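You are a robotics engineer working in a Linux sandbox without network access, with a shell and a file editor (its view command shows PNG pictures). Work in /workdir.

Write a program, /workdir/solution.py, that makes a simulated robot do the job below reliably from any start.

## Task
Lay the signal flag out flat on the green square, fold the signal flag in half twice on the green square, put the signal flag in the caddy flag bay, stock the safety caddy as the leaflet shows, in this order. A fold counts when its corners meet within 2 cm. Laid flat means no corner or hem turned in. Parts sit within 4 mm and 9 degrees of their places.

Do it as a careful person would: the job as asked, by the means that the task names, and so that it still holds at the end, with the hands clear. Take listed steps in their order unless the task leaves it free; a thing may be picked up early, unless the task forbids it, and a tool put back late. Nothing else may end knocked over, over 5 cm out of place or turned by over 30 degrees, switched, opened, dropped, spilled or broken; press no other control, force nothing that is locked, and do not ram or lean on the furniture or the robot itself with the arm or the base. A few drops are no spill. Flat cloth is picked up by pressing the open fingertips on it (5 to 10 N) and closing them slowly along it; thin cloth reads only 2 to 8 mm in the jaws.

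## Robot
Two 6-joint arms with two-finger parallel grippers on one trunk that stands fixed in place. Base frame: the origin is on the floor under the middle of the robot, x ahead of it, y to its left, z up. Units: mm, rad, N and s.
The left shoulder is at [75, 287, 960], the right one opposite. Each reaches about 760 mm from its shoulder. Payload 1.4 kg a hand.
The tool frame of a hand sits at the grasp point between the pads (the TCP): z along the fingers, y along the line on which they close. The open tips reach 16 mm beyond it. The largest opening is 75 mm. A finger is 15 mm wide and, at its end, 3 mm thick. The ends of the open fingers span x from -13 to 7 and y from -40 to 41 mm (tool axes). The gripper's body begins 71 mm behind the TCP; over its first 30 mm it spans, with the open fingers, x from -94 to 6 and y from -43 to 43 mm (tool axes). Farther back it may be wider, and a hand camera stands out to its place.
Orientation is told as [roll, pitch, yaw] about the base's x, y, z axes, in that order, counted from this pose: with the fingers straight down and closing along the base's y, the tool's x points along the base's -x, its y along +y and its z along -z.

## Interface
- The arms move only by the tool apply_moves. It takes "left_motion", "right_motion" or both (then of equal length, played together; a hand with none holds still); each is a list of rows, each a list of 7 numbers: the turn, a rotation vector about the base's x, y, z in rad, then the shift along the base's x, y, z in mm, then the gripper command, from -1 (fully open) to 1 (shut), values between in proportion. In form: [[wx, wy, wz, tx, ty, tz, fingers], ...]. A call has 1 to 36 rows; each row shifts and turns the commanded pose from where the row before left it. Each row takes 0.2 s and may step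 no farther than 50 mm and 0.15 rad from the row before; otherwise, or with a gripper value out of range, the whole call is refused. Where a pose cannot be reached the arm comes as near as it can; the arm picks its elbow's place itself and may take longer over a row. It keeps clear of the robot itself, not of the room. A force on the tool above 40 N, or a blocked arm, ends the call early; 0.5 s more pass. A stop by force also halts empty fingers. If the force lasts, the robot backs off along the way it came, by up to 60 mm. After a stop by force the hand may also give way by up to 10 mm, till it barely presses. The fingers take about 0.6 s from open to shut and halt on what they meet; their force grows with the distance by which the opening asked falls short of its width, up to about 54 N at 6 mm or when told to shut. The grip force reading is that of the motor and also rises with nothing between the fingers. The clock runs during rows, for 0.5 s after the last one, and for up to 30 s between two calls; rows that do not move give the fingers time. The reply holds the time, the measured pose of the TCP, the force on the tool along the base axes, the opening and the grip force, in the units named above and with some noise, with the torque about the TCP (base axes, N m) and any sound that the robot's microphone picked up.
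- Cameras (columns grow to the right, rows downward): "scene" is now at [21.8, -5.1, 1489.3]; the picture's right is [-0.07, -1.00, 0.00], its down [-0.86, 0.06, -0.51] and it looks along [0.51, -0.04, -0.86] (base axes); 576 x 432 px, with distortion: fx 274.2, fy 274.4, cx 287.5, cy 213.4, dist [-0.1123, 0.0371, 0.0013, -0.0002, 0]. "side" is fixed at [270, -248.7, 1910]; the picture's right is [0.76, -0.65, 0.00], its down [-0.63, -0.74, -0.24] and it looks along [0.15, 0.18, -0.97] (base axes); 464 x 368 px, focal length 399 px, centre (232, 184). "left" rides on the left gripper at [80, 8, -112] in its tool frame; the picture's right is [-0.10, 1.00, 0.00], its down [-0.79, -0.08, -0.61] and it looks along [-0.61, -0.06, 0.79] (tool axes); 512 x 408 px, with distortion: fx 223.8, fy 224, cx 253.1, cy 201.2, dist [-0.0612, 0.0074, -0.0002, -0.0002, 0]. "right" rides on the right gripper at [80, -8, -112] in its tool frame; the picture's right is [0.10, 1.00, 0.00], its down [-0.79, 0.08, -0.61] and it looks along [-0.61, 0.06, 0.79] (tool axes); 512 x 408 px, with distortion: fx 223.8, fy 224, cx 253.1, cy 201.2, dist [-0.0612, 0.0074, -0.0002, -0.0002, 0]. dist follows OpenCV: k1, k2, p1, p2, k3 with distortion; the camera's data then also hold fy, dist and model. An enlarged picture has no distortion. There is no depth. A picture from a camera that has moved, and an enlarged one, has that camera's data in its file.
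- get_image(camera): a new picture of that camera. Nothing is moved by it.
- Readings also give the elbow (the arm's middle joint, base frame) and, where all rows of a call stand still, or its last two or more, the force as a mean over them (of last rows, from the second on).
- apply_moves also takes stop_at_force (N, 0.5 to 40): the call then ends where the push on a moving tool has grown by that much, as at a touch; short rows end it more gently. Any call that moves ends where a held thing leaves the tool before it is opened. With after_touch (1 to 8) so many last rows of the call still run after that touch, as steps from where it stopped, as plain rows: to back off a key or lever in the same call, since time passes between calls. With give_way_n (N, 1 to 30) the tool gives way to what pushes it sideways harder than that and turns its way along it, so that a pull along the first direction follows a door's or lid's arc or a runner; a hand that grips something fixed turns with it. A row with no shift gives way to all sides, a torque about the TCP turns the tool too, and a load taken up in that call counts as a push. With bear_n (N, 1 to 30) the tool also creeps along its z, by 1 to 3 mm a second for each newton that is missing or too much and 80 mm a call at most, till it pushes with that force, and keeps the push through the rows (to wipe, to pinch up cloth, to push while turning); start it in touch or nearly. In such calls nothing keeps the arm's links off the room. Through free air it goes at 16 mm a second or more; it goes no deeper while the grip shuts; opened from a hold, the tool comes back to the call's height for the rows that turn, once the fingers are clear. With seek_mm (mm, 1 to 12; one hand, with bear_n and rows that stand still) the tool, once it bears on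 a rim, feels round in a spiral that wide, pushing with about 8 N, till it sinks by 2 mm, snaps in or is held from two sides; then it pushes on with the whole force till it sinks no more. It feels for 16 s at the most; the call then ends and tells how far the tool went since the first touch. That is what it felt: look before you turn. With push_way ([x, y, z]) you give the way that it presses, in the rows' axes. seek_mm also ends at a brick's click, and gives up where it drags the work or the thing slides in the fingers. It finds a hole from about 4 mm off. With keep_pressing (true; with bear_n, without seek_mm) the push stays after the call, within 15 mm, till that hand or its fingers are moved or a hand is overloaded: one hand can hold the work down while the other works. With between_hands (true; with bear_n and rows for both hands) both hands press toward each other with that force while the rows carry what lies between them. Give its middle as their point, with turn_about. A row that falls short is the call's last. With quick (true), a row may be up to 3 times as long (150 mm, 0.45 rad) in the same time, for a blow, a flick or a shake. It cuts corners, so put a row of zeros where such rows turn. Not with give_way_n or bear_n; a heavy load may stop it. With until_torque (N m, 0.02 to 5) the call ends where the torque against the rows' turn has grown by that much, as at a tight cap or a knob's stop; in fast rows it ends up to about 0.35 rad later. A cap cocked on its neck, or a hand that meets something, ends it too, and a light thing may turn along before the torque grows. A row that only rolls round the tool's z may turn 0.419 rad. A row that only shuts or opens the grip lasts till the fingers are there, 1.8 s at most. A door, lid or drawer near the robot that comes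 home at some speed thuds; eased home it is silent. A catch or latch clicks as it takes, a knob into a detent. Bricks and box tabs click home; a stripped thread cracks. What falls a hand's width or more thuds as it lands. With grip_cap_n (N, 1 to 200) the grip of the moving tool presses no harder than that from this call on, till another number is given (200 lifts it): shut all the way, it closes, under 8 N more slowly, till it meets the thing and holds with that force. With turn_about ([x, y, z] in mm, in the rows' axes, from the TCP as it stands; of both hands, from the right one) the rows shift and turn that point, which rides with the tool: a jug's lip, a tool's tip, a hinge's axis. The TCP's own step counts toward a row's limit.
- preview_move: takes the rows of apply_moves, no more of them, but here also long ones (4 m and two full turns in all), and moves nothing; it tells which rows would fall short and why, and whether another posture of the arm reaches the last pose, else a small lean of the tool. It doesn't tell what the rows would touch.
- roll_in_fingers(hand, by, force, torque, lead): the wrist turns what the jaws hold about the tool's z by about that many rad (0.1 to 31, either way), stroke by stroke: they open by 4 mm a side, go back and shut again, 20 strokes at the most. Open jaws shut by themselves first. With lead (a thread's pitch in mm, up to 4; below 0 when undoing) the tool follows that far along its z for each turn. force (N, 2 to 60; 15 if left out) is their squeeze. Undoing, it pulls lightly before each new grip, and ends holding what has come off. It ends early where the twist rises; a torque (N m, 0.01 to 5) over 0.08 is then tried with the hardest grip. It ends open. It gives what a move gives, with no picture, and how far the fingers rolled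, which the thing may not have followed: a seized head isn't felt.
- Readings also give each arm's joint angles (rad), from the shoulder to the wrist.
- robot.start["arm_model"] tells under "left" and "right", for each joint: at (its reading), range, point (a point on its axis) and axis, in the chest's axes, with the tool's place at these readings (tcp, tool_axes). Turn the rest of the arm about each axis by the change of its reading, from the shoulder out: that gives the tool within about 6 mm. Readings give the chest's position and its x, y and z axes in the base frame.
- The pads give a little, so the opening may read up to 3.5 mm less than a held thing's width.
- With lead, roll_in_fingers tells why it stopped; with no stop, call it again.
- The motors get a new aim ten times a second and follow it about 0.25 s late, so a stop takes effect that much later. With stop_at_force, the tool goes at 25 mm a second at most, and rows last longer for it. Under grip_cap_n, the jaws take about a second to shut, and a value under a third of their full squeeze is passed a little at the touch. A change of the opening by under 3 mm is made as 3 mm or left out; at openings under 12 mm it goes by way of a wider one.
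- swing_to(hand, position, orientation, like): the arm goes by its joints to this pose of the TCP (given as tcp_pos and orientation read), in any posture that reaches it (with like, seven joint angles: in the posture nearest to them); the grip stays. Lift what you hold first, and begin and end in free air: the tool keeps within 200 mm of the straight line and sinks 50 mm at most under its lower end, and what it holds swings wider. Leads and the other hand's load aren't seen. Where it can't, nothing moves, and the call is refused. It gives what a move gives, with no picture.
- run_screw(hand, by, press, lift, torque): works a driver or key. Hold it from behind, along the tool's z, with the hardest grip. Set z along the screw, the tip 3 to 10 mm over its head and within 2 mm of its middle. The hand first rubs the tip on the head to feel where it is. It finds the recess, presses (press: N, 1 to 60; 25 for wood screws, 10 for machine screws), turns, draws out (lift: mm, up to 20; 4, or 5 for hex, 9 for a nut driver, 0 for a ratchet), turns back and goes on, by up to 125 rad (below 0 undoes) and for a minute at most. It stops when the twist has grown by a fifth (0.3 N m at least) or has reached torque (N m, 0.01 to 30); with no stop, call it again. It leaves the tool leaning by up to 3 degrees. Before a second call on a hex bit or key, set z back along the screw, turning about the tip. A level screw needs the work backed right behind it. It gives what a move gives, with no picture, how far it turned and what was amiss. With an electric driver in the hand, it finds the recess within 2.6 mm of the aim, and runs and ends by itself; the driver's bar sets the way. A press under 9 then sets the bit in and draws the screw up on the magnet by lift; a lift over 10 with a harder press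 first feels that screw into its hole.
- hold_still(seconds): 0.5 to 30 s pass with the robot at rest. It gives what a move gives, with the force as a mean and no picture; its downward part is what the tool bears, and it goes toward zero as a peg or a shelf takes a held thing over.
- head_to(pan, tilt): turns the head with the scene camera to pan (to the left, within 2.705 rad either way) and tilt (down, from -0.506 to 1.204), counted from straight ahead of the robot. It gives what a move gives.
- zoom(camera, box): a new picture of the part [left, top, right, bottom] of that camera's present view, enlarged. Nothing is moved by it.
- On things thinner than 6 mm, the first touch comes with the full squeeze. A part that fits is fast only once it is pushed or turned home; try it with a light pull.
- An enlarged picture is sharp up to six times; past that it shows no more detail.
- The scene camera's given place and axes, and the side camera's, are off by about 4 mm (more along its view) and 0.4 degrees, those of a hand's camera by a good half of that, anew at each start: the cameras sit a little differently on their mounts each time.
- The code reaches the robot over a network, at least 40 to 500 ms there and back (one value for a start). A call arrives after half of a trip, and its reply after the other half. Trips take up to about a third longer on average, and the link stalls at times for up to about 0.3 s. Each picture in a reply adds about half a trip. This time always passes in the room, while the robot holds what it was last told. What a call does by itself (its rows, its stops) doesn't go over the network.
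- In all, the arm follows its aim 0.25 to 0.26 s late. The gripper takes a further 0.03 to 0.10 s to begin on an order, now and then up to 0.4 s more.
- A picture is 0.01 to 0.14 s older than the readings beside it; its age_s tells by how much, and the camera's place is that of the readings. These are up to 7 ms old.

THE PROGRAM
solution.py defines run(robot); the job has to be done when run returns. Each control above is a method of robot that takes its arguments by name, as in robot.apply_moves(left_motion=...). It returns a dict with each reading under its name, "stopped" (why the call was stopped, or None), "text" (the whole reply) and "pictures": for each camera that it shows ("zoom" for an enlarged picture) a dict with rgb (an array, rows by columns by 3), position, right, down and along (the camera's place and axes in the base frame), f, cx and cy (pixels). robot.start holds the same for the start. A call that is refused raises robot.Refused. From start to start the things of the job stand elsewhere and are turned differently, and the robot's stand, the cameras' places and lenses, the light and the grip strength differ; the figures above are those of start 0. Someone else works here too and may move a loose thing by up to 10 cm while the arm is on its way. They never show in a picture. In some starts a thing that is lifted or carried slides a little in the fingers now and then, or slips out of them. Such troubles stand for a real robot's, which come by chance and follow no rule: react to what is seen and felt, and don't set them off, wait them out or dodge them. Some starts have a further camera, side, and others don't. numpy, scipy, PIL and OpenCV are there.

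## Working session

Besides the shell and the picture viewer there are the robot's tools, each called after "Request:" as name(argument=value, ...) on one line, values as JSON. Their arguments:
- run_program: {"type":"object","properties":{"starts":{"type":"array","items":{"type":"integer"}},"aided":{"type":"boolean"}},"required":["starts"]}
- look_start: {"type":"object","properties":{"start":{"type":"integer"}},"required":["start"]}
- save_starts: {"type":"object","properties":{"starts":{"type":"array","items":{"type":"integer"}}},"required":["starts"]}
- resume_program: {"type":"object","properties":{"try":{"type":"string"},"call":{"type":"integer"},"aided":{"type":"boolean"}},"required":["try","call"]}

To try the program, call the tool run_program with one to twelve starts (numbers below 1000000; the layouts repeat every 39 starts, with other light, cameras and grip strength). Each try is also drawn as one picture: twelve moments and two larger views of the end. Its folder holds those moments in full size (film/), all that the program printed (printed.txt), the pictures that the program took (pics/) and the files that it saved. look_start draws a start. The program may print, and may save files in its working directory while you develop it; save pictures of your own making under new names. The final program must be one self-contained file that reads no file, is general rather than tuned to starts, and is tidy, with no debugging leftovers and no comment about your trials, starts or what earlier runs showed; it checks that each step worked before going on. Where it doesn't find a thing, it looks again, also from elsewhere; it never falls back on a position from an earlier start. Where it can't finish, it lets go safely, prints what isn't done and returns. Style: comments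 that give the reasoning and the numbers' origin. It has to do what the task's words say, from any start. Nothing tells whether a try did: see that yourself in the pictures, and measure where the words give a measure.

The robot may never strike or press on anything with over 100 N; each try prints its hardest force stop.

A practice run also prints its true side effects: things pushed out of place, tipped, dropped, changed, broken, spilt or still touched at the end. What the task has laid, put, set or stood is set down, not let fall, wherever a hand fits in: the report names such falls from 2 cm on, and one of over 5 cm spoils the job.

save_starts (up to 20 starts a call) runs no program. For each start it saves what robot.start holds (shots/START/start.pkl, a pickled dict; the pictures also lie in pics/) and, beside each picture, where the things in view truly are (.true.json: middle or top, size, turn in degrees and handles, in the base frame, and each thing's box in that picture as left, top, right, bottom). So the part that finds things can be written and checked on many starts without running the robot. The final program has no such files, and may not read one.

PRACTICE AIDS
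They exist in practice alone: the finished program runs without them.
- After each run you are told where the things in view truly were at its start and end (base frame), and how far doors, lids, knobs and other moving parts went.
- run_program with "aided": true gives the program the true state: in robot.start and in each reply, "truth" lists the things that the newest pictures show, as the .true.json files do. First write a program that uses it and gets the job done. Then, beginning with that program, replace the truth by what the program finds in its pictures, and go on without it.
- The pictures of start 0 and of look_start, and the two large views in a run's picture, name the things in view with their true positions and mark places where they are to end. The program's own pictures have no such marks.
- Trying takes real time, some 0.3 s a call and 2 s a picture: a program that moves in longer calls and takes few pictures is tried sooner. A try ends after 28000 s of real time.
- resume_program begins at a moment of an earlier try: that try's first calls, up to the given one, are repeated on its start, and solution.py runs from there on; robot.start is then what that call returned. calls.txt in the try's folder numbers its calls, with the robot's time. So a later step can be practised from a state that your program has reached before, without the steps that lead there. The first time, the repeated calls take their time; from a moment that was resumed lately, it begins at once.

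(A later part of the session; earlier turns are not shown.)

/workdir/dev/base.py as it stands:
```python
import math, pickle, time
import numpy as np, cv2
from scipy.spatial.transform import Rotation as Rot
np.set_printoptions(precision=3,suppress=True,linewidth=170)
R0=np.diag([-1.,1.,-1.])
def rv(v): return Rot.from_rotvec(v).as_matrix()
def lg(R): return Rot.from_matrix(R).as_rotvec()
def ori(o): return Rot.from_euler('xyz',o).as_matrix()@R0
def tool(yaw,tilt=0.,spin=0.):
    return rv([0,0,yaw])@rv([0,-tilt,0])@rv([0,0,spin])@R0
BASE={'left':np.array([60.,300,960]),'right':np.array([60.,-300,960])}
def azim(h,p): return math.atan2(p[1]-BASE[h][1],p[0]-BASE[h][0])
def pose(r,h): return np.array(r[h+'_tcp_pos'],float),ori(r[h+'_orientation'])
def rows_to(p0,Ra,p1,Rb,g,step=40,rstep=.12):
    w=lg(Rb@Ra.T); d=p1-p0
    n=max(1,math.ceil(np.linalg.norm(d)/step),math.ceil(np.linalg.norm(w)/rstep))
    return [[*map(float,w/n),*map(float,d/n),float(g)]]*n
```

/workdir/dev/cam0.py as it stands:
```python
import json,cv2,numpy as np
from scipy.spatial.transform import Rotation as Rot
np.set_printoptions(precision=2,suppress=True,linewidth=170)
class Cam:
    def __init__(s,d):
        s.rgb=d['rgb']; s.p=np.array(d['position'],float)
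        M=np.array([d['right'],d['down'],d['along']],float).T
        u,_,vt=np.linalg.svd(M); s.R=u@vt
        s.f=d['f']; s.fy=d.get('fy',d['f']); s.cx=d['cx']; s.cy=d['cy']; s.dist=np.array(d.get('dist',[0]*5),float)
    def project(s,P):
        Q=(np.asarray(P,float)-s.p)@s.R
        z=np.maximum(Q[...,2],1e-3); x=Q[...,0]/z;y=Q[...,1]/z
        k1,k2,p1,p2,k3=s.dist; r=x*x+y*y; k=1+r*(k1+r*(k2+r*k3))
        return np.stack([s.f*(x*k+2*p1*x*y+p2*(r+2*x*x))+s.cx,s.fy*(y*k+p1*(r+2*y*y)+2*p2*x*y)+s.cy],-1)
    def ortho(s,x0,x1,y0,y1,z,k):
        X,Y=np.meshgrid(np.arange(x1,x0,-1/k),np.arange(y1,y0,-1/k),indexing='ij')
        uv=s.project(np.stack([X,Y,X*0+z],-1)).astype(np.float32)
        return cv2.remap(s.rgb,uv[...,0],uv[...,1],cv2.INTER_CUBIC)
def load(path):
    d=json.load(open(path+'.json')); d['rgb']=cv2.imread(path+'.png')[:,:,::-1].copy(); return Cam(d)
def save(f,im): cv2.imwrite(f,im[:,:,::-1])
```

View /workdir/v/a.png

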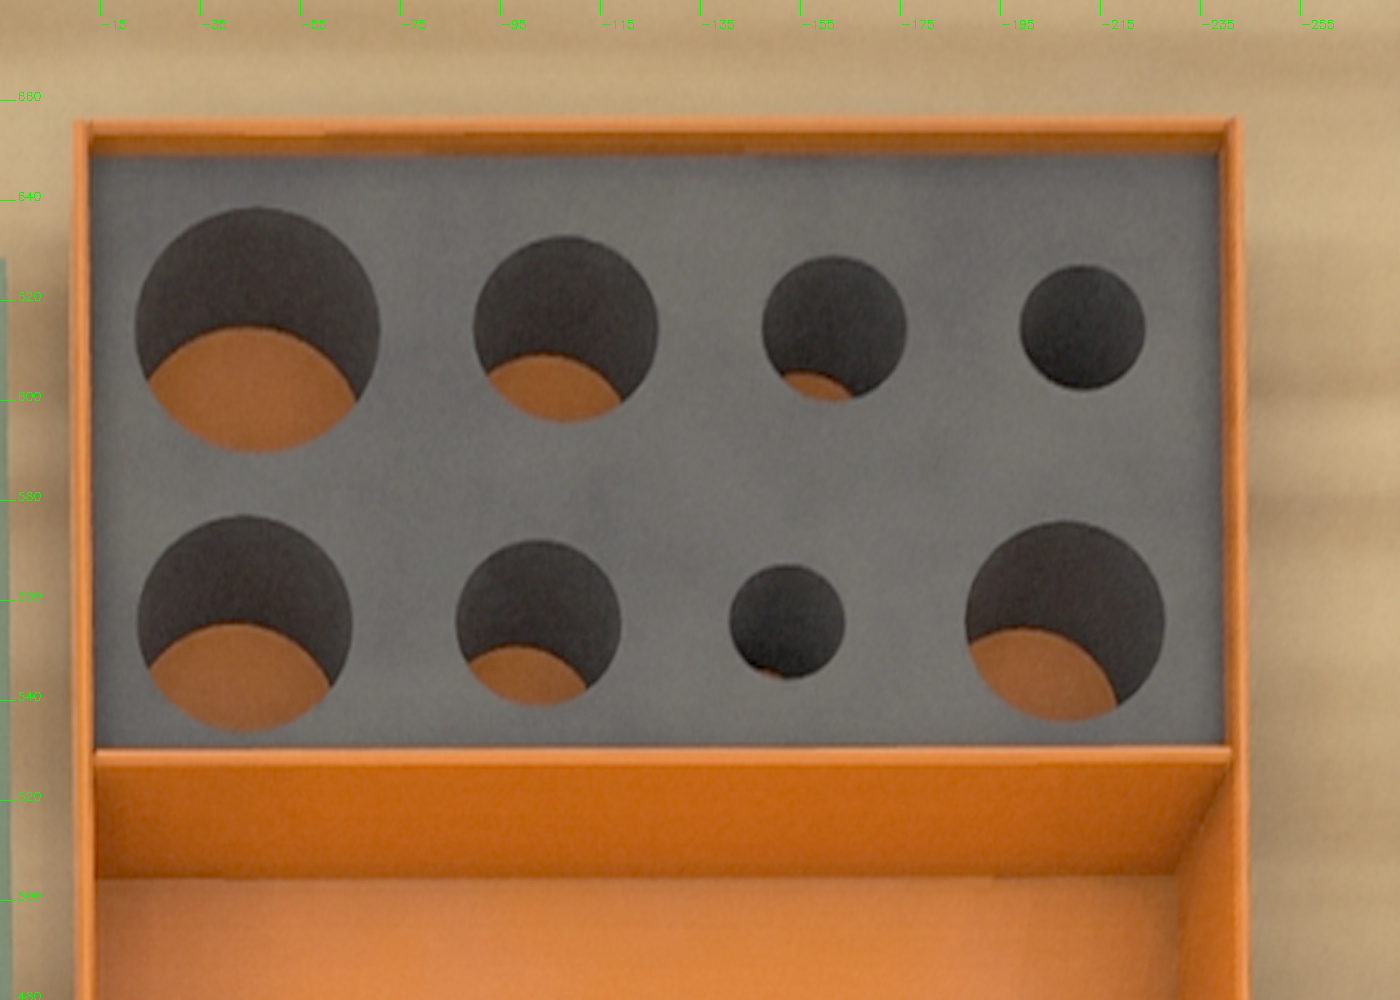

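View /workdir/v/m.png

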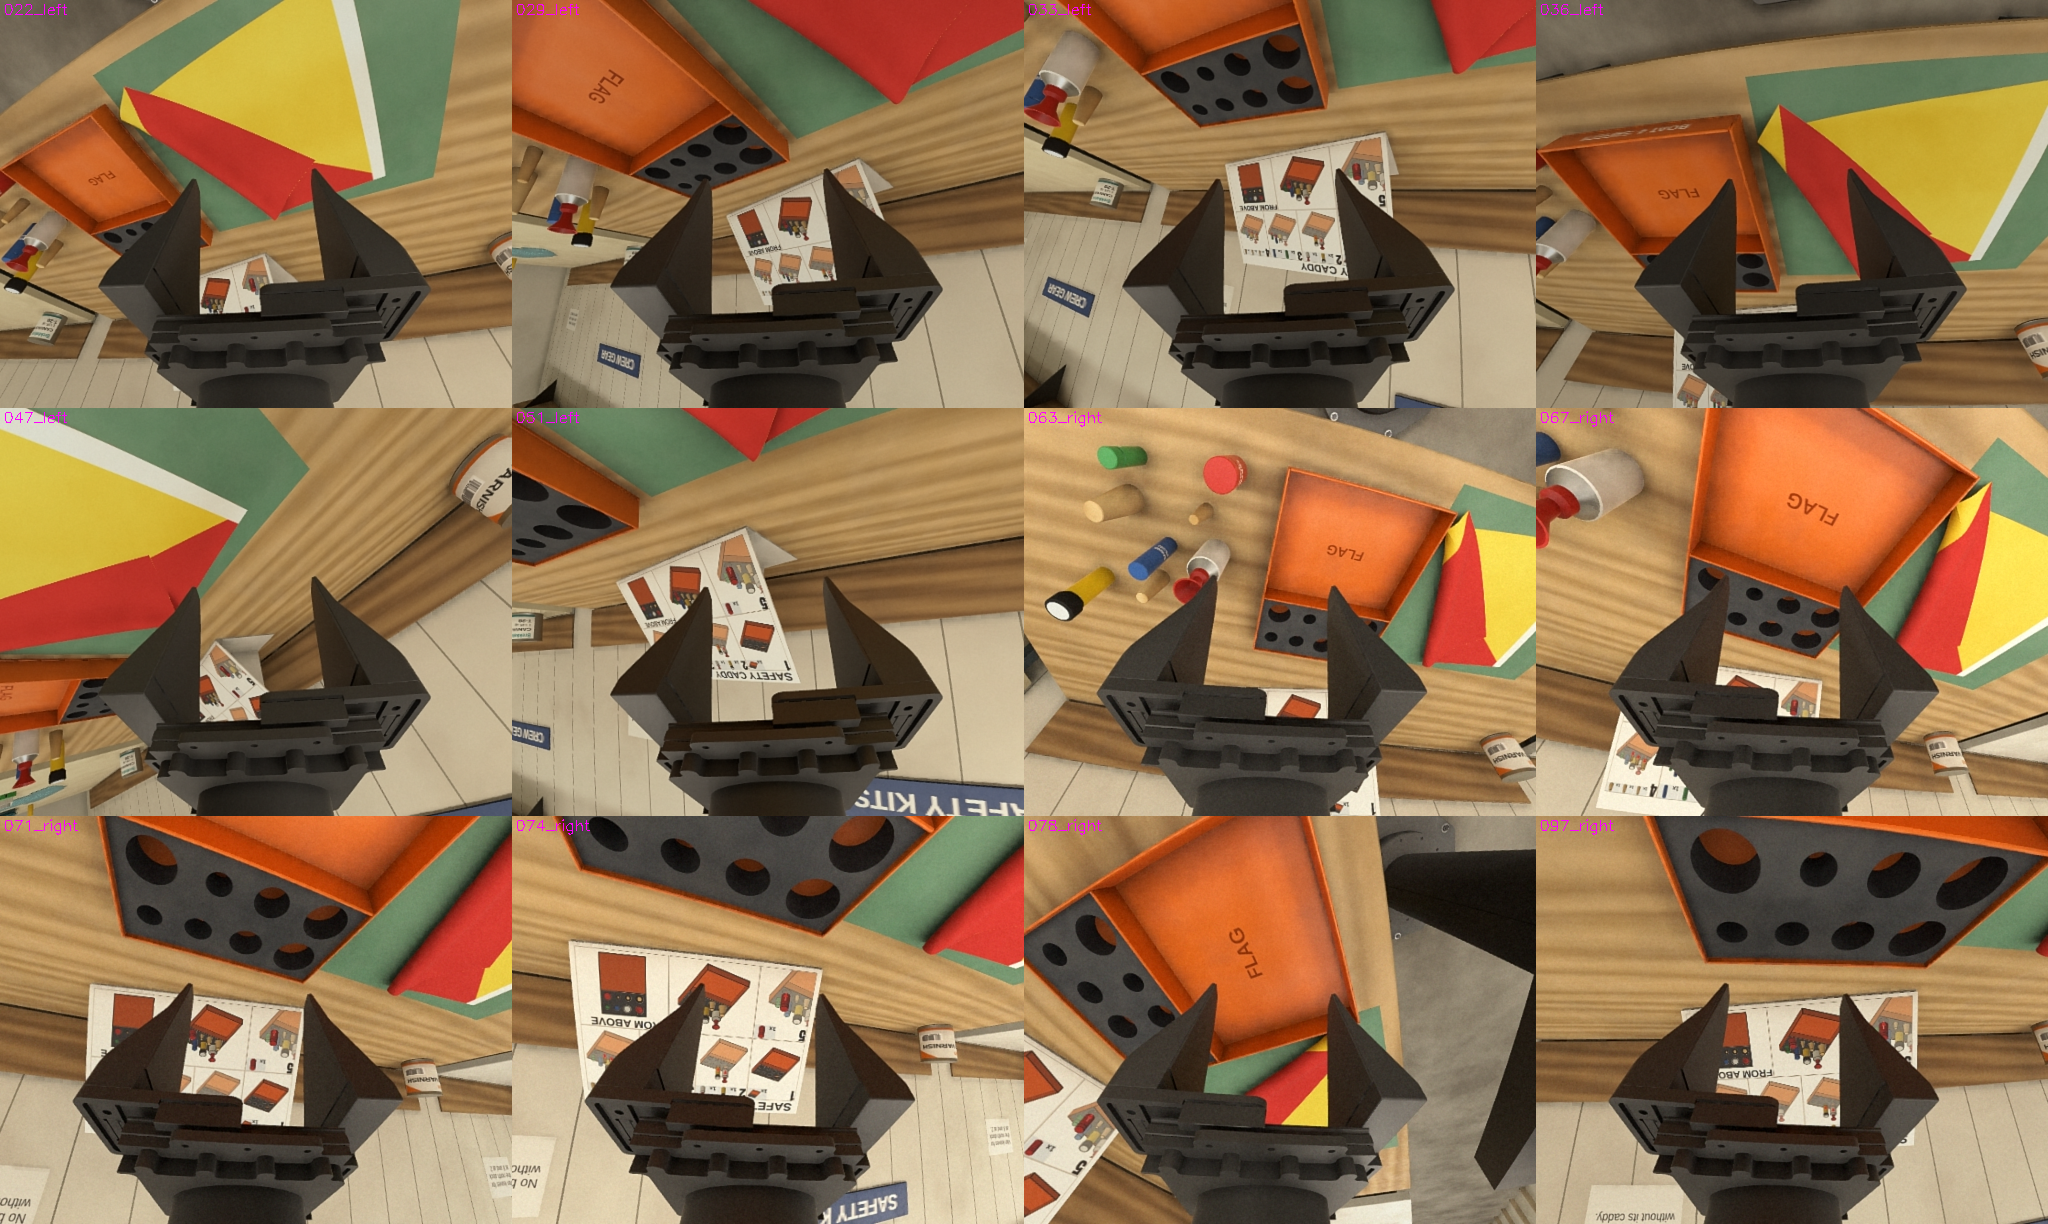

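```bash
cd /workdir; cat > /tmp/col.py <<'E'
import sys,pickle,glob; sys.path.insert(0,'dev')
from cam0 import *
out={}
for s in range(39):
    d=pickle.load(open(f'shots/{s}/start.pkl','rb'))
    th={}
    for f in glob.glob(f'shots/{s}/pics/*.true.json'):
        for t in json.load(open(f))['things']: th.setdefault(t['name'],t)
    g=np.array(th['green square']['top']); b=np.array(th['caddy flag bay']['top']); oc=np.array(th['signal flag']['own_corners'])
    for cam in ('side','scene'):
        c=Cam(d['pictures'][cam])
        def col(P):
            uv=np.round(c.project(P)).astype(int)
            if not(1<uv[0]<c.rgb.shape[1]-2 and 1<uv[1]<c.rgb.shape[0]-2): return np.full(3,np.nan)
            return c.rgb[uv[1]-1:uv[1]+2,uv[0]-1:uv[0]+2].reshape(-1,3).mean(0)
        R={'orange':col(b+[-40,-30,0]),'wood':col(b+[270,-220,-4]),'foam':col(b+[153,-60,32]),'green':col(g+[150,-205,0]),'yel':col(oc[0]*.5+oc[1]*.25+oc[3]*.25),'red':col(oc[2]*.8+oc[3]*.2+[25,-50,0])}
        for n,k in (('patch tub','tub'),('spare plug tube','blue'),('shear pin tube','gtube'),('large bung','bung'),('signal horn','horn'),('flashlight','fl')):
            p=np.array(th[n]['centre']); p[2]=th[n]['foot_top_z'][1]-(10 if k not in('horn','fl') else 75); R[k]=col(p)
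        for k,v in R.items(): out.setdefault((k,cam),[]).append(v)
for k,v in sorted(out.items()):
    v=np.array(v); v=v[~np.isnan(v[:,0])]
    hsv=cv2.cvtColor((v[None]/255).astype(np.float32),cv2.COLOR_RGB2HSV)[0]; hsv[:,0]=(hsv[:,0]+60)%360-60
    print(k,'rgb',np.median(v,0).round(),'H',np.percentile(hsv[:,0],[0,10,50,90,100]).round(),'S',np.percentile(hsv[:,1],[0,10,50,90,100]),'V',np.percentile(hsv[:,2],[0,10,50,90,100]))
E
python3 /tmp/col.py
```

```text
('blue', 'scene') rgb [ 62.  91. 140.] H [ 21. 216. 218. 220. 252.] S [0.1  0.48 0.54 0.6  0.65] V [0.17 0.43 0.55 0.64 0.76]
('blue', 'side') rgb [ 69. 101. 147.] H [ 32. 216. 218. 221. 227.] S [0.06 0.37 0.52 0.6  0.65] V [0.23 0.49 0.58 0.69 0.8 ]
('bung', 'scene') rgb [196. 164. 103.] H [27. 33. 36. 40. 41.] S [0.16 0.38 0.46 0.53 0.59] V [0.13 0.61 0.77 0.87 0.99]
('bung', 'side') rgb [207. 174. 118.] H [28. 33. 37. 39. 41.] S [0.19 0.37 0.43 0.5  0.55] V [0.26 0.69 0.81 0.91 1.  ]
('fl', 'scene') rgb [170. 130.  18.] H [39. 42. 44. 47. 48.] S [0.33 0.87 0.89 0.91 0.94] V [0.26 0.58 0.67 0.77 0.83]
('fl', 'side') rgb [168. 131.  26.] H [34. 39. 44. 46. 47.] S [0.06 0.75 0.84 0.9  0.93] V [0.14 0.3  0.66 0.75 0.8 ]
('foam', 'scene') rgb [71. 70. 69.] H [-17.  16.  34. 198. 231.] S [0.01 0.02 0.07 0.13 0.17] V [0.17 0.23 0.28 0.34 0.35]
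('foam', 'side') rgb [73. 71. 69.] H [-35.  24.  37. 220. 257.] S [0.01 0.03 0.07 0.12 0.18] V [0.21 0.24 0.29 0.32 0.36]
('green', 'scene') rgb [76. 84. 68.] H [ 23.  36.  94. 124. 183.] S [0.02 0.07 0.2  0.28 0.37] V [0.08 0.19 0.33 0.51 0.57]
('green', 'side') rgb [ 98. 124.  96.] H [ 36.  84. 110. 130. 146.] S [0.02 0.18 0.24 0.27 0.3 ] V [0.28 0.39 0.49 0.54 0.61]
('gtube', 'scene') rgb [ 71. 124.  66.] H [ 72.  97. 112. 124. 128.] S [0.41 0.45 0.49 0.52 0.56] V [0.24 0.39 0.49 0.6  0.69]
('gtube', 'side') rgb [ 82. 137.  78.] H [ 41.  90. 115. 123. 133.] S [0.17 0.38 0.44 0.49 0.52] V [0.24 0.42 0.54 0.64 0.67]
('horn', 'scene') rgb [175. 167. 147.] H [ 13.  29.  39.  61. 137.] S [0.03 0.05 0.14 0.22 0.29] V [0.18 0.44 0.69 0.85 0.97]
('horn', 'side') rgb [151. 130. 119.] H [ 1.  5. 28. 49. 54.] S [0.02 0.09 0.18 0.55 0.82] V [0.33 0.45 0.59 0.8  1.  ]
('orange', 'scene') rgb [217. 104.  46.] H [19. 20. 21. 22. 23.] S [0.73 0.77 0.79 0.81 0.82] V [0.68 0.74 0.85 0.96 0.98]
('orange', 'side') rgb [219. 112.  61.] H [17. 19. 20. 21. 23.] S [0.66 0.7  0.73 0.75 0.77] V [0.65 0.74 0.86 0.96 1.  ]
('red', 'scene') rgb [187.  63.  54.] H [ 2.  3.  4. 38. 67.] S [0.04 0.08 0.72 0.78 0.8 ] V [0.16 0.34 0.73 0.89 0.95]
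('red', 'side') rgb [206.  59.  50.] H [1. 2. 3. 4. 8.] S [0.4  0.74 0.76 0.78 0.81] V [0.61 0.69 0.81 0.89 0.96]
('tub', 'scene') rgb [192.  55.  44.] H [ 3.  4.  4.  5. 14.] S [0.11 0.74 0.77 0.8  0.84] V [0.15 0.6  0.75 0.86 0.91]
('tub', 'side') rgb [195.  64.  56.] H [1. 3. 4. 5. 6.] S [0.49 0.67 0.72 0.78 0.79] V [0.27 0.67 0.77 0.88 0.93]
('wood', 'scene') rgb [158. 127.  81.] H [ 30.  32.  35.  42. 221.] S [0.08 0.4  0.49 0.62 0.91] V [0.09 0.41 0.62 0.76 0.85]
('wood', 'side') rgb [161. 127.  85.] H [ 3. 31. 34. 37. 66.] S [0.02 0.44 0.49 0.54 0.94] V [0.22 0.51 0.63 0.72 0.82]
('yel', 'scene') rgb [229. 195.  50.] H [44. 46. 49. 51. 56.] S [0.63 0.69 0.78 0.81 0.84] V [0.72 0.81 0.9  1.   1.  ]
('yel', 'side') rgb [234. 199.  52.] H [ 21.  40.  48.  52. 151.] S [0.01 0.09 0.76 0.81 0.83] V [0.18 0.49 0.92 1.   1.  ]
```

```bash
cd /workdir; cat > dev/pnp0.py <<'E'
import sys,pickle,glob,copy; sys.path.insert(0,'/workdir/dev')
from cam0 import *
from scipy.optimize import least_squares
from scipy import ndimage as ndi
HOLES=np.array([[121,80,24.5],[121,18.3,18.5],[121,-35.5,14.5],[121,-85,12.5],[62.4,83,21.5],[62.4,24,16.5],[62.4,-25.7,11.5],[62.4,-81,20]])
FOAM=36.
def classes(rgb):
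    h,s,v=cv2.split(cv2.cvtColor(cv2.GaussianBlur(rgb,(0,0),.8).astype(np.float32)/255,cv2.COLOR_RGB2HSV))
    c=np.zeros(h.shape,np.uint8)
    c[(h>27)&(h<43)&(s>.3)&(s<.68)&(v>.3)]=1
    c[(h>12)&(h<27)&(s>.6)&(v>.25)]=2
    c[(h>70)&(h<170)&(s>.12)&(v>.25)]=3
    c[(s<.3)&(v<.42)&(c==0)]=4
    return c
def line(a,b,step=6):
    a=np.array(a,float);b=np.array(b,float);L=np.linalg.norm(b-a);t=np.arange(step,L-step/2,step)[:,None]
    return a+t*(b-a)/L,np.tile((b-a)/L,(len(t),1))
def model(cad,gr,eye,holes=HOLES,foam=FOAM):
    P=[];T=[];K=[]
    for i,(x,y,r) in enumerate(holes):
        a=np.arange(24)*np.pi/12
        P.append(cad+np.c_[x+r*np.cos(a),y+r*np.sin(a),a*0+foam]);T.append(np.c_[-np.sin(a),np.cos(a),a*0]);K+=[0]*24
    q=np.array([[1,1],[-1,1],[-1,-1],[1,-1]])
    for i in range(4):
        p,t=line(gr+[*(q[i]*[180,220]),0],gr+[*(q[(i+1)%4]*[180,220]),0]);P.append(p);T.append(t);K+=[1]*len(p)
        a=cad+[*(q[i]*[160,117]),0];b=cad+[*(q[(i+1)%4]*[160,117]),0];n=np.cross(b-a,[0,0,1])
        z=0 if n@(eye-a)>0 else 40
        p,t=line(a+[0,0,z],b+[0,0,z]);P.append(p);T.append(t);K+=[2]*len(p)
    return np.vstack(P),np.vstack(T),np.array(K)
def moved(c,x):
    d=copy.copy(c); d.R=Rot.from_rotvec(x[:3]).as_matrix()@c.R; d.p=c.p+x[3:6]; return d
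def coarse(c,cad,gr,cl,rng=7):
    P=[];L=[]
    for x in np.arange(-150,160,15):
        for y in np.arange(-108,110,12):
            if x<20: P.append(cad+[x,y,38]);L.append(2)
            elif x>42: P.append(cad+[x,y,36]);L.append(4)
    for t in np.linspace(-1,1,30):
        for s in (-1,1):
            P+= [gr+[t*170,s*212,0],gr+[s*172,t*210,0],gr+[s*190,t*210,0],gr+[t*170,230,0],cad+[172,t*117,40]];L+=[3,3,1,1,1]
    P=np.array(P);L=np.array(L);best=(-1,0)
    g=np.radians(np.arange(-rng,rng+.1,1))
    for w in np.stack(np.meshgrid(g,g,g),-1).reshape(-1,3):
        d=moved(c,np.r_[w,0,0,0]);uv=np.round(d.project(P)).astype(int)
        ok=(uv[:,0]>=0)&(uv[:,1]>=0)&(uv[:,0]<cl.shape[1])&(uv[:,1]<cl.shape[0])&(((P-d.p)@d.R[:,2])>0.5*np.linalg.norm(P-d.p,axis=1))
        k=cl[uv[ok,1],uv[ok,0]]; s=(k==L[ok]).sum()-((k!=L[ok])&(k>0)&(k<4)).sum()*2+.7*(~ok).sum()
        if s>best[0]: best=(s,d)
    return best[1]
def measure(c,P,T,K,cl,rng,mask=None):
    uv=c.project(P);t=c.project(P+T*.5)-uv;t/=np.linalg.norm(t,axis=1)[:,None]+1e-9;n=np.c_[t[:,1],-t[:,0]]
    out=c.project(P+np.cross(T,[0,0,1])*.5)-uv; n*=np.sign((n*out).sum(1))[:,None]
    s=np.arange(-rng-3,rng+3.01,.5)
    G=(uv[:,None]+n[:,None]*s[None,:,None]).astype(np.float32)
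    im=cv2.GaussianBlur(c.rgb.astype(np.float32),(0,0),.6)
    pr=sum(cv2.remap(im,(G[...,0]+k*t[:,None,0]).astype(np.float32),(G[...,1]+k*t[:,None,1]).astype(np.float32),cv2.INTER_LINEAR) for k in(-1,0,1))/3
    lab=cv2.remap(cl,G[...,0],G[...,1],cv2.INTER_NEAREST)
    d=ndi.gaussian_filter1d(pr,1.5,axis=1,order=1)*2
    rg=d[...,0]-d[...,1]
    e=np.where(K[:,None]==0,np.linalg.norm(d,axis=2),np.where(K[:,None]==1,rg,-rg))
    i_,o_=np.roll(lab,5,1),np.roll(lab,-5,1)
    good=np.where(K[:,None]==0,(o_==4)&np.isin(i_,(2,4)),np.where(K[:,None]==1,(i_==3)&(o_==1),(i_==2)&np.isin(o_,(1,3))))
    pk=(e>np.roll(e,1,1))&(e>=np.roll(e,-1,1))&good&(np.abs(s)<=rng)&(e>4)
    sc=np.where(pk,np.minimum(e,12)*np.exp(-(s/rng)**2),0);j=np.clip(sc.argmax(1),1,len(s)-2);r=np.arange(len(P))
    a,b,cc=e[r,j-1],e[r,j],e[r,j+1];off=s[j]+.5*.5*(a-cc)/np.minimum(a-2*b+cc,-1e-6)
    ok=(sc.max(1)>0)&(uv[:,0]>6)&(uv[:,1]>6)&(uv[:,0]<cl.shape[1]-7)&(uv[:,1]<cl.shape[0]-7)&(((P-c.p)@c.R[:,2])>0.5*np.linalg.norm(P-c.p,axis=1))
    if mask is not None: ok&=cv2.remap(mask,uv[:,None,0].astype(np.float32),uv[:,None,1].astype(np.float32),cv2.INTER_NEAREST)[:,0]==0
    return ok,uv+n*off[:,None],n
def fit(c,cad,gr,rng=7,holes=HOLES,foam=FOAM,mask=None):
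    cl=classes(c.rgb); d=coarse(c,cad,gr,cl,rng) if rng else c
    P,T,K=model(cad,gr,d.p,holes,foam)
    for r in (12,8,6,4,2.5,2):
        ok,q,n=measure(d,P,T,K,cl,r,mask)
        f=lambda x:np.r_[((moved(d,x).project(P[ok])-q[ok])*n[ok]).sum(1),(d.p+x[3:]-c.p)/30]
        s=least_squares(f,np.zeros(6),loss='cauchy',f_scale=r/6,x_scale=[.01]*3+[3]*3); d=moved(d,s.x)
    return d,ok,q,n,s.fun[:-3]
def fingers(shape):
    m=np.zeros(shape[:2],np.uint8)
    cv2.fillPoly(m,[np.array([[185,160],[215,160],[215,300],[290,300],[295,160],[330,160],[440,270],[440,408],[65,408],[65,270]])],1); return m
if __name__=='__main__':
    log=pickle.load(open('runs/004_start0/log.pkl','rb'))
    cad=np.array([500,-135,740.]);gr=np.array([485,215,740.]);res=[];ims=[]
    for h,r,rd in log:
        c=Cam(r['pictures'][h]); d,ok,q,n,e=fit(c,cad,gr,mask=fingers(c.rgb.shape))
        Re=d.R@c.R.T; tcp=np.array(rd[h+'_tcp_pos']); tt=d.p+Re@(tcp-c.p)
        print(h,tcp,ok.sum(),'rms %.2f'%np.median(abs(e)),'rot',np.degrees(Rot.from_matrix(Re).as_rotvec()),'cam',d.p-c.p,'tcp',tt-tcp)
        res.append((h,c,d,rd,ok,q,n))
        im=c.rgb.copy()
        for u in d.project(model(cad,gr,d.p)[0][ok]): cv2.circle(im,tuple(np.round(u).astype(int)),1,(0,255,255),-1)
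        ims.append(im)
    pickle.dump(res,open('/tmp/res.pkl','wb'))
    ims+=[ims[0]*0]*2
    save('v/m.png',cv2.resize(np.vstack([np.hstack(ims[i:i+6]) for i in range(0,24,6)]),None,fx=.65,fy=.65,interpolation=cv2.INTER_AREA))
E
python3 dev/pnp0.py
```

```text
left [403.4 199.9 958.4] 226 rms 0.14 rot [-3.13 -5.39 -0.12] cam [-12.1    1.4  -11.95] tcp [-2.23 -4.55 -2.52]
left [446.7 101.4 902.3] 253 rms 0.17 rot [-3.61 -4.28 -0.31] cam [-9.97 -2.52 -8.82] tcp [-3.32 -8.84  0.93]
left [500.5  50.9 899. ] 271 rms 0.39 rot [-3.5  -4.2  -0.53] cam [-7.1  -2.19 -4.55] tcp [-3.22 -6.88  7.09]
left [522.8  -2.4 951.1] 308 rms 0.22 rot [-3.01 -3.56 -0.38] cam [-6.76 -5.03  1.04] tcp [-4.   -8.44 11.05]
left [351.6  52.3 874.6] 263 rms 0.09 rot [-4.   -3.81  0.14] cam [-11.57  -3.25  -9.35] tcp [ -4.25 -10.69  -3.09]
left [346.9  48.7 880.7] 177 rms 0.19 rot [-4.37 -2.75  0.14] cam [-11.44  -4.62 -10.43] tcp [ -6.03 -12.87  -3.22]
left [302.2 299.3 902.4] 158 rms 0.04 rot [-2.32 -5.8   0.06] cam [-10.99   0.5  -10.18] tcp [-0.01 -3.81 -2.24]
left [545.2 349.5 900.6] 96 rms 0.06 rot [-1.44 -5.59 -0.8 ] cam [-6.83  3.99 -3.43] tcp [-0.21  0.71  7.53]
left [618.6 151.3 879.6] 123 rms 0.36 rot [-2.41 -4.94 -0.83] cam [  9.23 -15.79 -15.23] tcp [ 11.12 -18.88  -2.44]
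left [ 506.6 -101.5  904.6] 259 rms 0.20 rot [-3.47 -3.67 -0.71] cam [-10.52  -8.04  -2.84] tcp [ -9.33 -11.42   8.83]
left [398.4 201.2 955.2] 225 rms 0.15 rot [-3.08 -5.31 -0.03] cam [-12.1    1.16 -12.69] tcp [-2.09 -4.69 -3.69]
right [ 399.8 -247.7  979.7] 282 rms 0.16 rot [-2.92  0.99 -3.26] cam [-2.48 12.88  1.1 ] tcp [-3.55  2.71 -1.03]
right [ 447.1 -151.8  902. ] 224 rms 0.16 rot [-2.83  1.3  -3.34] cam [-1.25  9.61  1.69] tcp [-1.4  -0.43 -2.09]
right [ 550.3 -129.4  899.9] 322 rms 0.18 rot [-1.27  2.25 -3.73] cam [-2.07 11.11 -0.51] tcp [-1.61  2.24 -6.  ]
right [ 600.3 -102.1  898.9] 230 rms 0.16 rot [-0.8   3.02 -4.32] cam [-1.08 10.22 -0.7 ] tcp [ 0.45  0.4  -7.84]
right [ 401.7 -127.2  878.5] 217 rms 0.18 rot [-3.85  0.86 -3.25] cam [-3.6   4.02  5.21] tcp [-1.12 -5.11 -0.13]
right [ 399.3 -131.3  880.5] 206 rms 0.20 rot [-3.64  0.5  -2.93] cam [ 1.54 10.69 -3.  ] tcp [-0.23 -0.39 -2.71]
right [450.3  47.8 903.1] 295 rms 0.12 rot [-2.91  1.32 -4.  ] cam [-3.7   5.   -0.15] tcp [ 0.17 -4.71 -6.17]
right [ 553.5 -298.5  961.5] 152 rms 0.16 rot [-0.77  2.35 -3.8 ] cam [-6.59  8.26  0.04] tcp [-5.75  1.27 -4.44]
right [ 349.  -349.6  956.8] 119 rms 0.14 rot [-2.54  0.35 -3.34] cam [-13.74  10.06   0.2 ] tcp [-10.84   2.37  -2.8 ]
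right [ 596.3 -180.5  859. ] 256 rms 0.29 rot [-0.54  2.98 -4.03] cam [ 1.51 11.21  1.14] tcp [ 0.23  1.87 -5.61]
right [ 405.3 -247.7  978.3] 262 rms 0.12 rot [-2.85  1.1  -3.2 ] cam [-1.54 13.55 -0.21] tcp [-3.    3.56 -2.34]/workdir/dev/pnp0.py:44: RuntimeWarning: invalid value encountered in cast
  d=moved(c,np.r_[w,0,0,0]);uv=np.round(d.project(P)).astype(int)
```

```bash
cd /workdir; cat > dev/kin0.py <<'E'
import sys,pickle; sys.path.insert(0,'/workdir/dev')
from pnp0 import *
def rv(v): return Rot.from_rotvec(v).as_matrix()
R0=np.diag([-1.,1,-1])
def fk(h,q,full=False):
    s=1 if h=='right' else -1
    b=np.array([60,-300*s,960.]); a=q[0]*s
    R=rv([0,0,a]); p1=b+R@[20,0,0]; R=R@rv([0,q[1],0]); p2=p1+R@[0,0,264]
    R=R@rv([0,q[3]-np.pi/2,0]); p3=p2+R@[245,0,60]; R=R@rv([0,q[4]-np.pi/2,0]); p4=p3+R@[0,0,-74]
    R=R@rv([-s*(q[5]-np.pi/2),0,0])@rv([0,0,-s*q[6]]); p=p4+R@[-44,0,-166.3]
    if full: return p,R@R0,(b,p1,p2,p3,p4)
    return p,R@R0
def ori(o): return Rot.from_euler('xyz',o).as_matrix()@R0
if __name__=='__main__':
  res=pickle.load(open('/tmp/res.pkl','rb'))
  for h,c,d,rd,*_ in res[::4]:
    p,R=fk(h,rd[h+'_joint angles']); print(p-rd[h+'_tcp_pos'],np.degrees(Rot.from_matrix(R@ori(rd[h+'_orientation']).T).as_rotvec()), ori(rd[h+'_orientation']).T@(c.p-rd[h+'_tcp_pos']))
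  for name,use in (('offs',[0,1,2,3,4,5]),('offs+tool',list(range(12))),('offs+grav',[0,1,2,3,4,5,12,13,14]),('offs+tool+grav',list(range(15))),('all',list(range(21)))):
   for H in('left','right'):
    D=[r for r in res if r[0]==H]
    def pred(x,h,c,rd):
        q=np.array(rd[h+'_joint angles']); p,R,J=fk(h,q,True)
        u=(J[1]-J[0])/20; r=[(j-J[0])@u for j in J]; rt=(p-J[0])@u*.3+.7*r[4]
        tq=np.array([1.0*((r[2]+r[1])/2-r[1])+1.2*((r[3]+r[2])/2-r[1])+1.5*(rt-r[1]),1.2*(r[3]-r[2])/2+1.5*(rt-r[2]),1.5*(rt-r[3])])/100
        q2=q.copy(); q2[[0,1,3,4,5,6]]+=x[:6]; q2[[1,3,4]]+=x[12:15]*tq
        p2,R2=fk(h,q2); p2=p2+R2@x[9:12]; R2=R2@rv(x[6:9])
        Rb=rv(x[15:18]); p2=Rb@(p2-J[0])+J[0]+x[18:21]; R2=Rb@R2
        d=copy.copy(c); d.R=R2@R.T@c.R; d.p=p2+R2@R.T@(c.p-p); return d
    sig=np.r_[[.05]*6,[.05]*3,[10]*3,[.005]*3,[.02]*3,[10]*3]
    def f(y):
        x=np.zeros(21);x[use]=y;o=[]
        for h,c,d,rd,ok,q,n in D:
            e=pred(x,h,c,rd); w=np.sqrt(ok.sum()/250)*(0.05 if ok.sum()<130 else 1)
            o+=[*(w*(e.p-d.p)),*(w*Rot.from_matrix(e.R@d.R.T).as_rotvec()*300)]
        return np.r_[o,y/sig[use]]
    s=least_squares(f,np.zeros(len(use)),x_scale=sig[use]); x=np.zeros(21);x[use]=s.x
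    r=s.fun[:-len(use)].reshape(-1,6)
    print(name,H,'rms pos',r[:,:3].std(0),'rot',np.degrees(r[:,3:].std(0)/300)); print('   q',np.degrees(x[:6]),'tool',np.degrees(x[6:9]),x[9:12],'grav',np.degrees(x[12:15]),'base',np.degrees(x[15:18]),x[18:])
    if name=='offs+tool+grav': print(np.c_[r[:,:3],np.degrees(r[:,3:]/300)])
E
python3 dev/kin0.py
```

```text
[0.38 0.31 0.31] [-0.02 -0.16  0.  ] [  79.73    7.48 -111.46]
[-0.29  0.18  0.01] [0.01 0.14 0.  ] [  79.71    7.56 -111.74]
[0.33 0.09 0.58] [-0.01 -0.08  0.03] [  79.71    7.28 -111.76]
[-0.01  0.18  0.15] [ 0.03 -0.03  0.06] [  79.12   -8.   -112.87]
[0.43 0.61 0.42] [ 0.05 -0.11 -0.01] [  78.62   -7.62 -112.59]
[-0.22 -0.04 -0.32] [-0.05  0.02  0.  ] [  78.76   -7.63 -112.24]
offs left rms pos [2.79 3.17 3.44] rot [0.5  0.33 0.12]
   q [ 0.77 -4.95  7.89 -8.15 -0.85  0.68] tool [0. 0. 0.] [0. 0. 0.] grav [0. 0. 0.] base [0. 0. 0.] [0. 0. 0.]
offs right rms pos [2.37 2.   2.09] rot [0.28 0.52 0.15]
   q [ 0.7   1.98 -2.68  3.05  2.72  3.89] tool [0. 0. 0.] [0. 0. 0.] grav [0. 0. 0.] base [0. 0. 0.] [0. 0. 0.]
offs+tool left rms pos [1.98 3.07 2.22] rot [0.49 0.29 0.1 ]
   q [ 0.65 -3.27  5.74 -7.23 -1.25  0.28] tool [-0.34 -0.69 -0.29] [ 4.64  0.08 -4.45] grav [0. 0. 0.] base [0. 0. 0.] [0. 0. 0.]
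offs+tool right rms pos [1.57 2.18 1.17] rot [0.26 0.52 0.16]
   q [ 0.54  1.17 -2.6   3.78  2.96  1.99] tool [-0.29  0.08  1.74] [-1.36  3.96  6.47] grav [0. 0. 0.] base [0. 0. 0.] [0. 0. 0.]
offs+grav left rms pos [2.39 2.97 2.44] rot [0.34 0.43 0.12]
   q [ 0.76 -6.59  4.43 -8.22 -0.86  0.68] tool [0. 0. 0.] [0. 0. 0.] grav [ 0.14  0.67 -0.03] base [0. 0. 0.] [0. 0. 0.]
offs+grav right rms pos [2.42 2.01 1.78] rot [0.24 0.27 0.15]
   q [0.7  0.49 1.57 2.82 2.72 3.9 ] tool [0. 0. 0.] [0. 0. 0.] grav [ 0.15 -0.79  1.04] base [0. 0. 0.] [0. 0. 0.]
offs+tool+grav left rms pos [1.83 2.96 2.06] rot [0.34 0.34 0.09]
   q [ 0.69 -4.55  5.31 -6.62 -0.91  0.32] tool [ 0.02 -0.83 -0.29] [ 3.78 -0.54 -0.97] grav [0.09 0.04 0.58] base [0. 0. 0.] [0. 0. 0.]
[[ 1.9  -4.16  1.04  0.54  0.1   0.03]
 [ 1.01 -0.21  1.3   0.17 -0.11  0.06]
 [-1.24 -1.36 -0.58  0.01  0.33 -0.05]
 [ 0.25 -2.   -3.45 -0.37 -0.12 -0.17]
 [-1.19  1.44  3.23  0.3  -0.4  -0.2 ]
 [ 1.88  7.17  1.44 -0.43 -0.32 -0.21]
 [-1.19  0.55 -3.9   0.02  0.13 -0.17]
 [-0.   -0.21 -0.03 -0.    0.02 -0.  ]
 [-0.55  0.33  0.45  0.    0.02 -0.  ]
 [ 5.2   1.98  1.26 -0.55  0.93 -0.11]
 [ 1.52 -3.88  1.58  0.5  -0.   -0.05]]
offs+tool+grav right rms pos [1.48 2.15 1.09] rot [0.25 0.22 0.15]
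   q [ 0.55  0.61 -2.61  4.25  2.91  1.99] tool [-0.24 -0.05  1.75] [-1.11  3.79  8.93] grav [ 0.06 -0.13  0.9 ] base [0. 0. 0.] [0. 0. 0.]
[[ 0.9  -3.84  1.24 -0.03  0.42  0.1 ]
 [-0.67  0.27 -0.49  0.07 -0.09 -0.17]
 [ 0.5  -0.54  0.57 -0.18  0.1  -0.3 ]
 [-0.91  0.81 -0.36 -0.01 -0.16  0.28]
 [-3.11  1.83 -1.08  0.4  -0.38  0.08]
 [ 1.69 -0.95 -0.27  0.28  0.01 -0.15]
 [-3.22  3.59 -0.4   0.51 -0.07  0.06]
 [-0.3  -0.49  0.26 -0.28  0.22 -0.13]
 [ 0.29 -0.13  0.25 -0.01  0.06  0.01]
 [ 0.49  0.24 -2.12 -0.26 -0.19 -0.01]
 [ 0.16 -4.37  2.17 -0.09  0.3   0.03]]
all left rms pos [1.07 0.85 1.13] rot [0.14 0.24 0.1 ]
   q [-0.32 -0.74 -0.35 -3.84 -1.39 -0.11] tool [-0.03 -0.25  0.17] [-1.43 -0.95  5.61] grav [ 0.1  -0.07  0.4 ] base [-0.38 -1.02  0.05] [-22.08   3.76  -3.17]
all right rms pos [0.59 0.96 0.72] rot [0.12 0.21 0.19]
   q [ 0.56 -1.25  0.38  3.19  2.55  2.04] tool [-0.3  -0.13  1.91] [0.42 2.14 6.8 ] grav [0.04 0.06 0.76] base [-0.2  -0.86  0.09] [12.39  4.65 -4.19]
```

```bash
cd /workdir; cat > /tmp/ba.py <<'E'
# refine the caddy model (hole centres, radii, foam height) from the hand pictures
import sys,pickle; sys.path.insert(0,'/workdir/dev')
from pnp0 import *
import pnp0
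res=pickle.load(open('/tmp/res.pkl','rb'))
cad=np.array([500,-135,740.]);gr=np.array([485,215,740.])
cams=[(r[2],fingers(r[2].rgb.shape)) for r in res if r[4].sum()>200]
for n in ('009_zoom',):
    c=load('runs/003_start0/pics/'+n); c.p=c.p+[4,-9,0]; cams.append((fit(c,cad,gr,rng=0)[0],None))
holes=HOLES.copy();foam=FOAM
for it in range(3):
    M=[]
    for d,m in cams:
        P,T,K=model(cad,gr,d.p,holes,foam); M.append(measure(d,P,T,K,classes(d.rgb),2.5,m))
    def f(x):
        H=x[:24].reshape(8,3);o=[]
        for i,((d,m),(ok,q,n)) in enumerate(zip(cams,M)):
            P,T,K=model(cad,gr,d.p,H,x[24]); e=moved(d,x[25+6*i:31+6*i]); o.append(((e.project(P[ok])-q[ok])*n[ok]).sum(1))
        return np.concatenate(o)
    s=least_squares(f,np.r_[holes.ravel(),foam,np.zeros(6*len(cams))],loss='cauchy',f_scale=.3,x_scale=np.r_[[1]*25,([.01]*3+[3]*3)*len(cams)],max_nfev=12)
    holes=s.x[:24].reshape(8,3);foam=s.x[24];cams=[(moved(d,s.x[25+6*i:31+6*i]),m) for i,(d,m) in enumerate(cams)]
    print(holes,foam,np.median(abs(s.fun)))
E
time python3 /tmp/ba.py 2>&1 | tail -18
```

```text
 [ 63.29 -26.17  11.58]
 [ 63.25 -82.22  20.12]] 33.78870884983018 0.10952761734893604
[[122.15  80.    24.56]
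 [122.23  17.88  18.56]
 [122.25 -36.2   14.55]
 [122.23 -86.26  12.52]
 [ 63.18  83.07  21.66]
 [ 63.23  23.96  16.63]
 [ 63.3  -26.18  11.57]
 [ 63.26 -82.22  20.12]] 33.77095627497934 0.10648545062643103
[[122.14  80.    24.56]
 [122.22  17.88  18.56]
 [122.24 -36.2   14.55]
 [122.22 -86.26  12.52]
 [ 63.18  83.07  21.65]
 [ 63.22  23.96  16.63]
 [ 63.29 -26.18  11.58]
 [ 63.25 -82.22  20.12]] 33.77765034735591 0.10781695211069003
real	0m27.566s
user	0m31.664s
sys	0m0.176s
```

```bash
cd /workdir; cat >> dev/base.py <<'E'
def ik(h,p,R):
    w=p+R@[-44,0,-166.3]-BASE[h]; a=math.atan2(w[1],w[0])
    M=rv([0,0,-a])@R@R0
    pit,roll,spin=Rot.from_matrix(M).as_euler('YXZ')
    r=math.hypot(w[0],w[1])-20+74*math.sin(pit); z=w[2]+74*math.cos(pit)
    L1,L2=264,math.hypot(245,60); D=math.hypot(r,z)
    b=math.acos(np.clip((L1*L1+D*D-L2*L2)/(2*L1*D),-1,1)); e=math.acos(np.clip((L1*L1+L2*L2-D*D)/(2*L1*L2),-1,1))
    q1=math.atan2(r,z)-b; q2=math.pi/2+math.atan2(60,245)-e
    return np.array([a,q1,q2,pit-q1-q2,roll,spin])
E
cat > dev/e2.py <<'E'
def run(robot):
    import os
    print(os.getcwd(),os.path.exists('/workdir/dev/base.py'))
    h='left'; S={'r':robot.start}; S['p'],S['R']=pose(robot.start,h)
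    def show(tag):
        r=S['r']; q,Q=pose(r,h)
        print('%-6s'%tag,'t',r['clock'],'p',q,'dp',q-S['p'],'dq',np.round(np.degrees(ik(h,q,Q)-ik(h,S['p'],S['R'])),2),'F',r[h+'_wrist_force'],r[h+'_ft_torque'],r[h+'_finger_gap'],r['stopped'])
    def go(p,R=None,g=-1,tag='go',step=40,**k):
        p=np.array(p,float); R=S['R'] if R is None else R
        rows=rows_to(S['p'],S['R'],p,R,g,step)
        S['r']=robot.apply_moves(**{h+'_motion':rows},**k); S['p'],S['R']=p,R; show(tag)
    def hold(t=.5): S['r']=robot.hold_still(seconds=t); show('hold')
    for p,t in (((450,100,900),10),((600,300,900),30),((450,420,850),10),((300,420,850),0),((450,420,800),0)):
        go(p,tool(azim(h,p),np.radians(t))); hold(); hold()
    for d in ([2,0,0],)*3+([-2,0,0],)*5+([0,2,0],)*3+([0,-2,0],)*5+([0,0,2],)*3+([0,0,-2],)*5:
        go(S['p']+d,tag=str(d))
    go([450,420,775]); hold()
    for i in range(14): go(S['p']+[0,0,-3],tag='down')
    hold(); go(S['p'],tag='zero'); go(S['p'],tag='zero')
    go([450,420,775]); hold()
    go([450,420,735],step=3,stop_at_force=6,tag='touch'); print(S['r']['text'].split('\n')[-3:]); hold()
    go(S['p']+[0,0,20],tag='up20'); hold()
    S['p'],S['R']=pose(S['r'],h)
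    go(S['p']+[0,0,-15],tag='dn15');hold()
    S['r']=robot.apply_moves(left_motion=[[0,0,0,0,0,0,-1]]*8,bear_n=7); show('bear');print(S['r']['text']); hold()
    S['r']=robot.apply_moves(left_motion=[[0,0,0,0,0,0,g] for g in np.linspace(-1,1,10).tolist()],bear_n=7); show('bear'); hold()
    go(S['p']+[0,0,40],g=1,tag='up');hold()
E
cat dev/base.py dev/e2.py > solution.py
```

```text
(no output)
```

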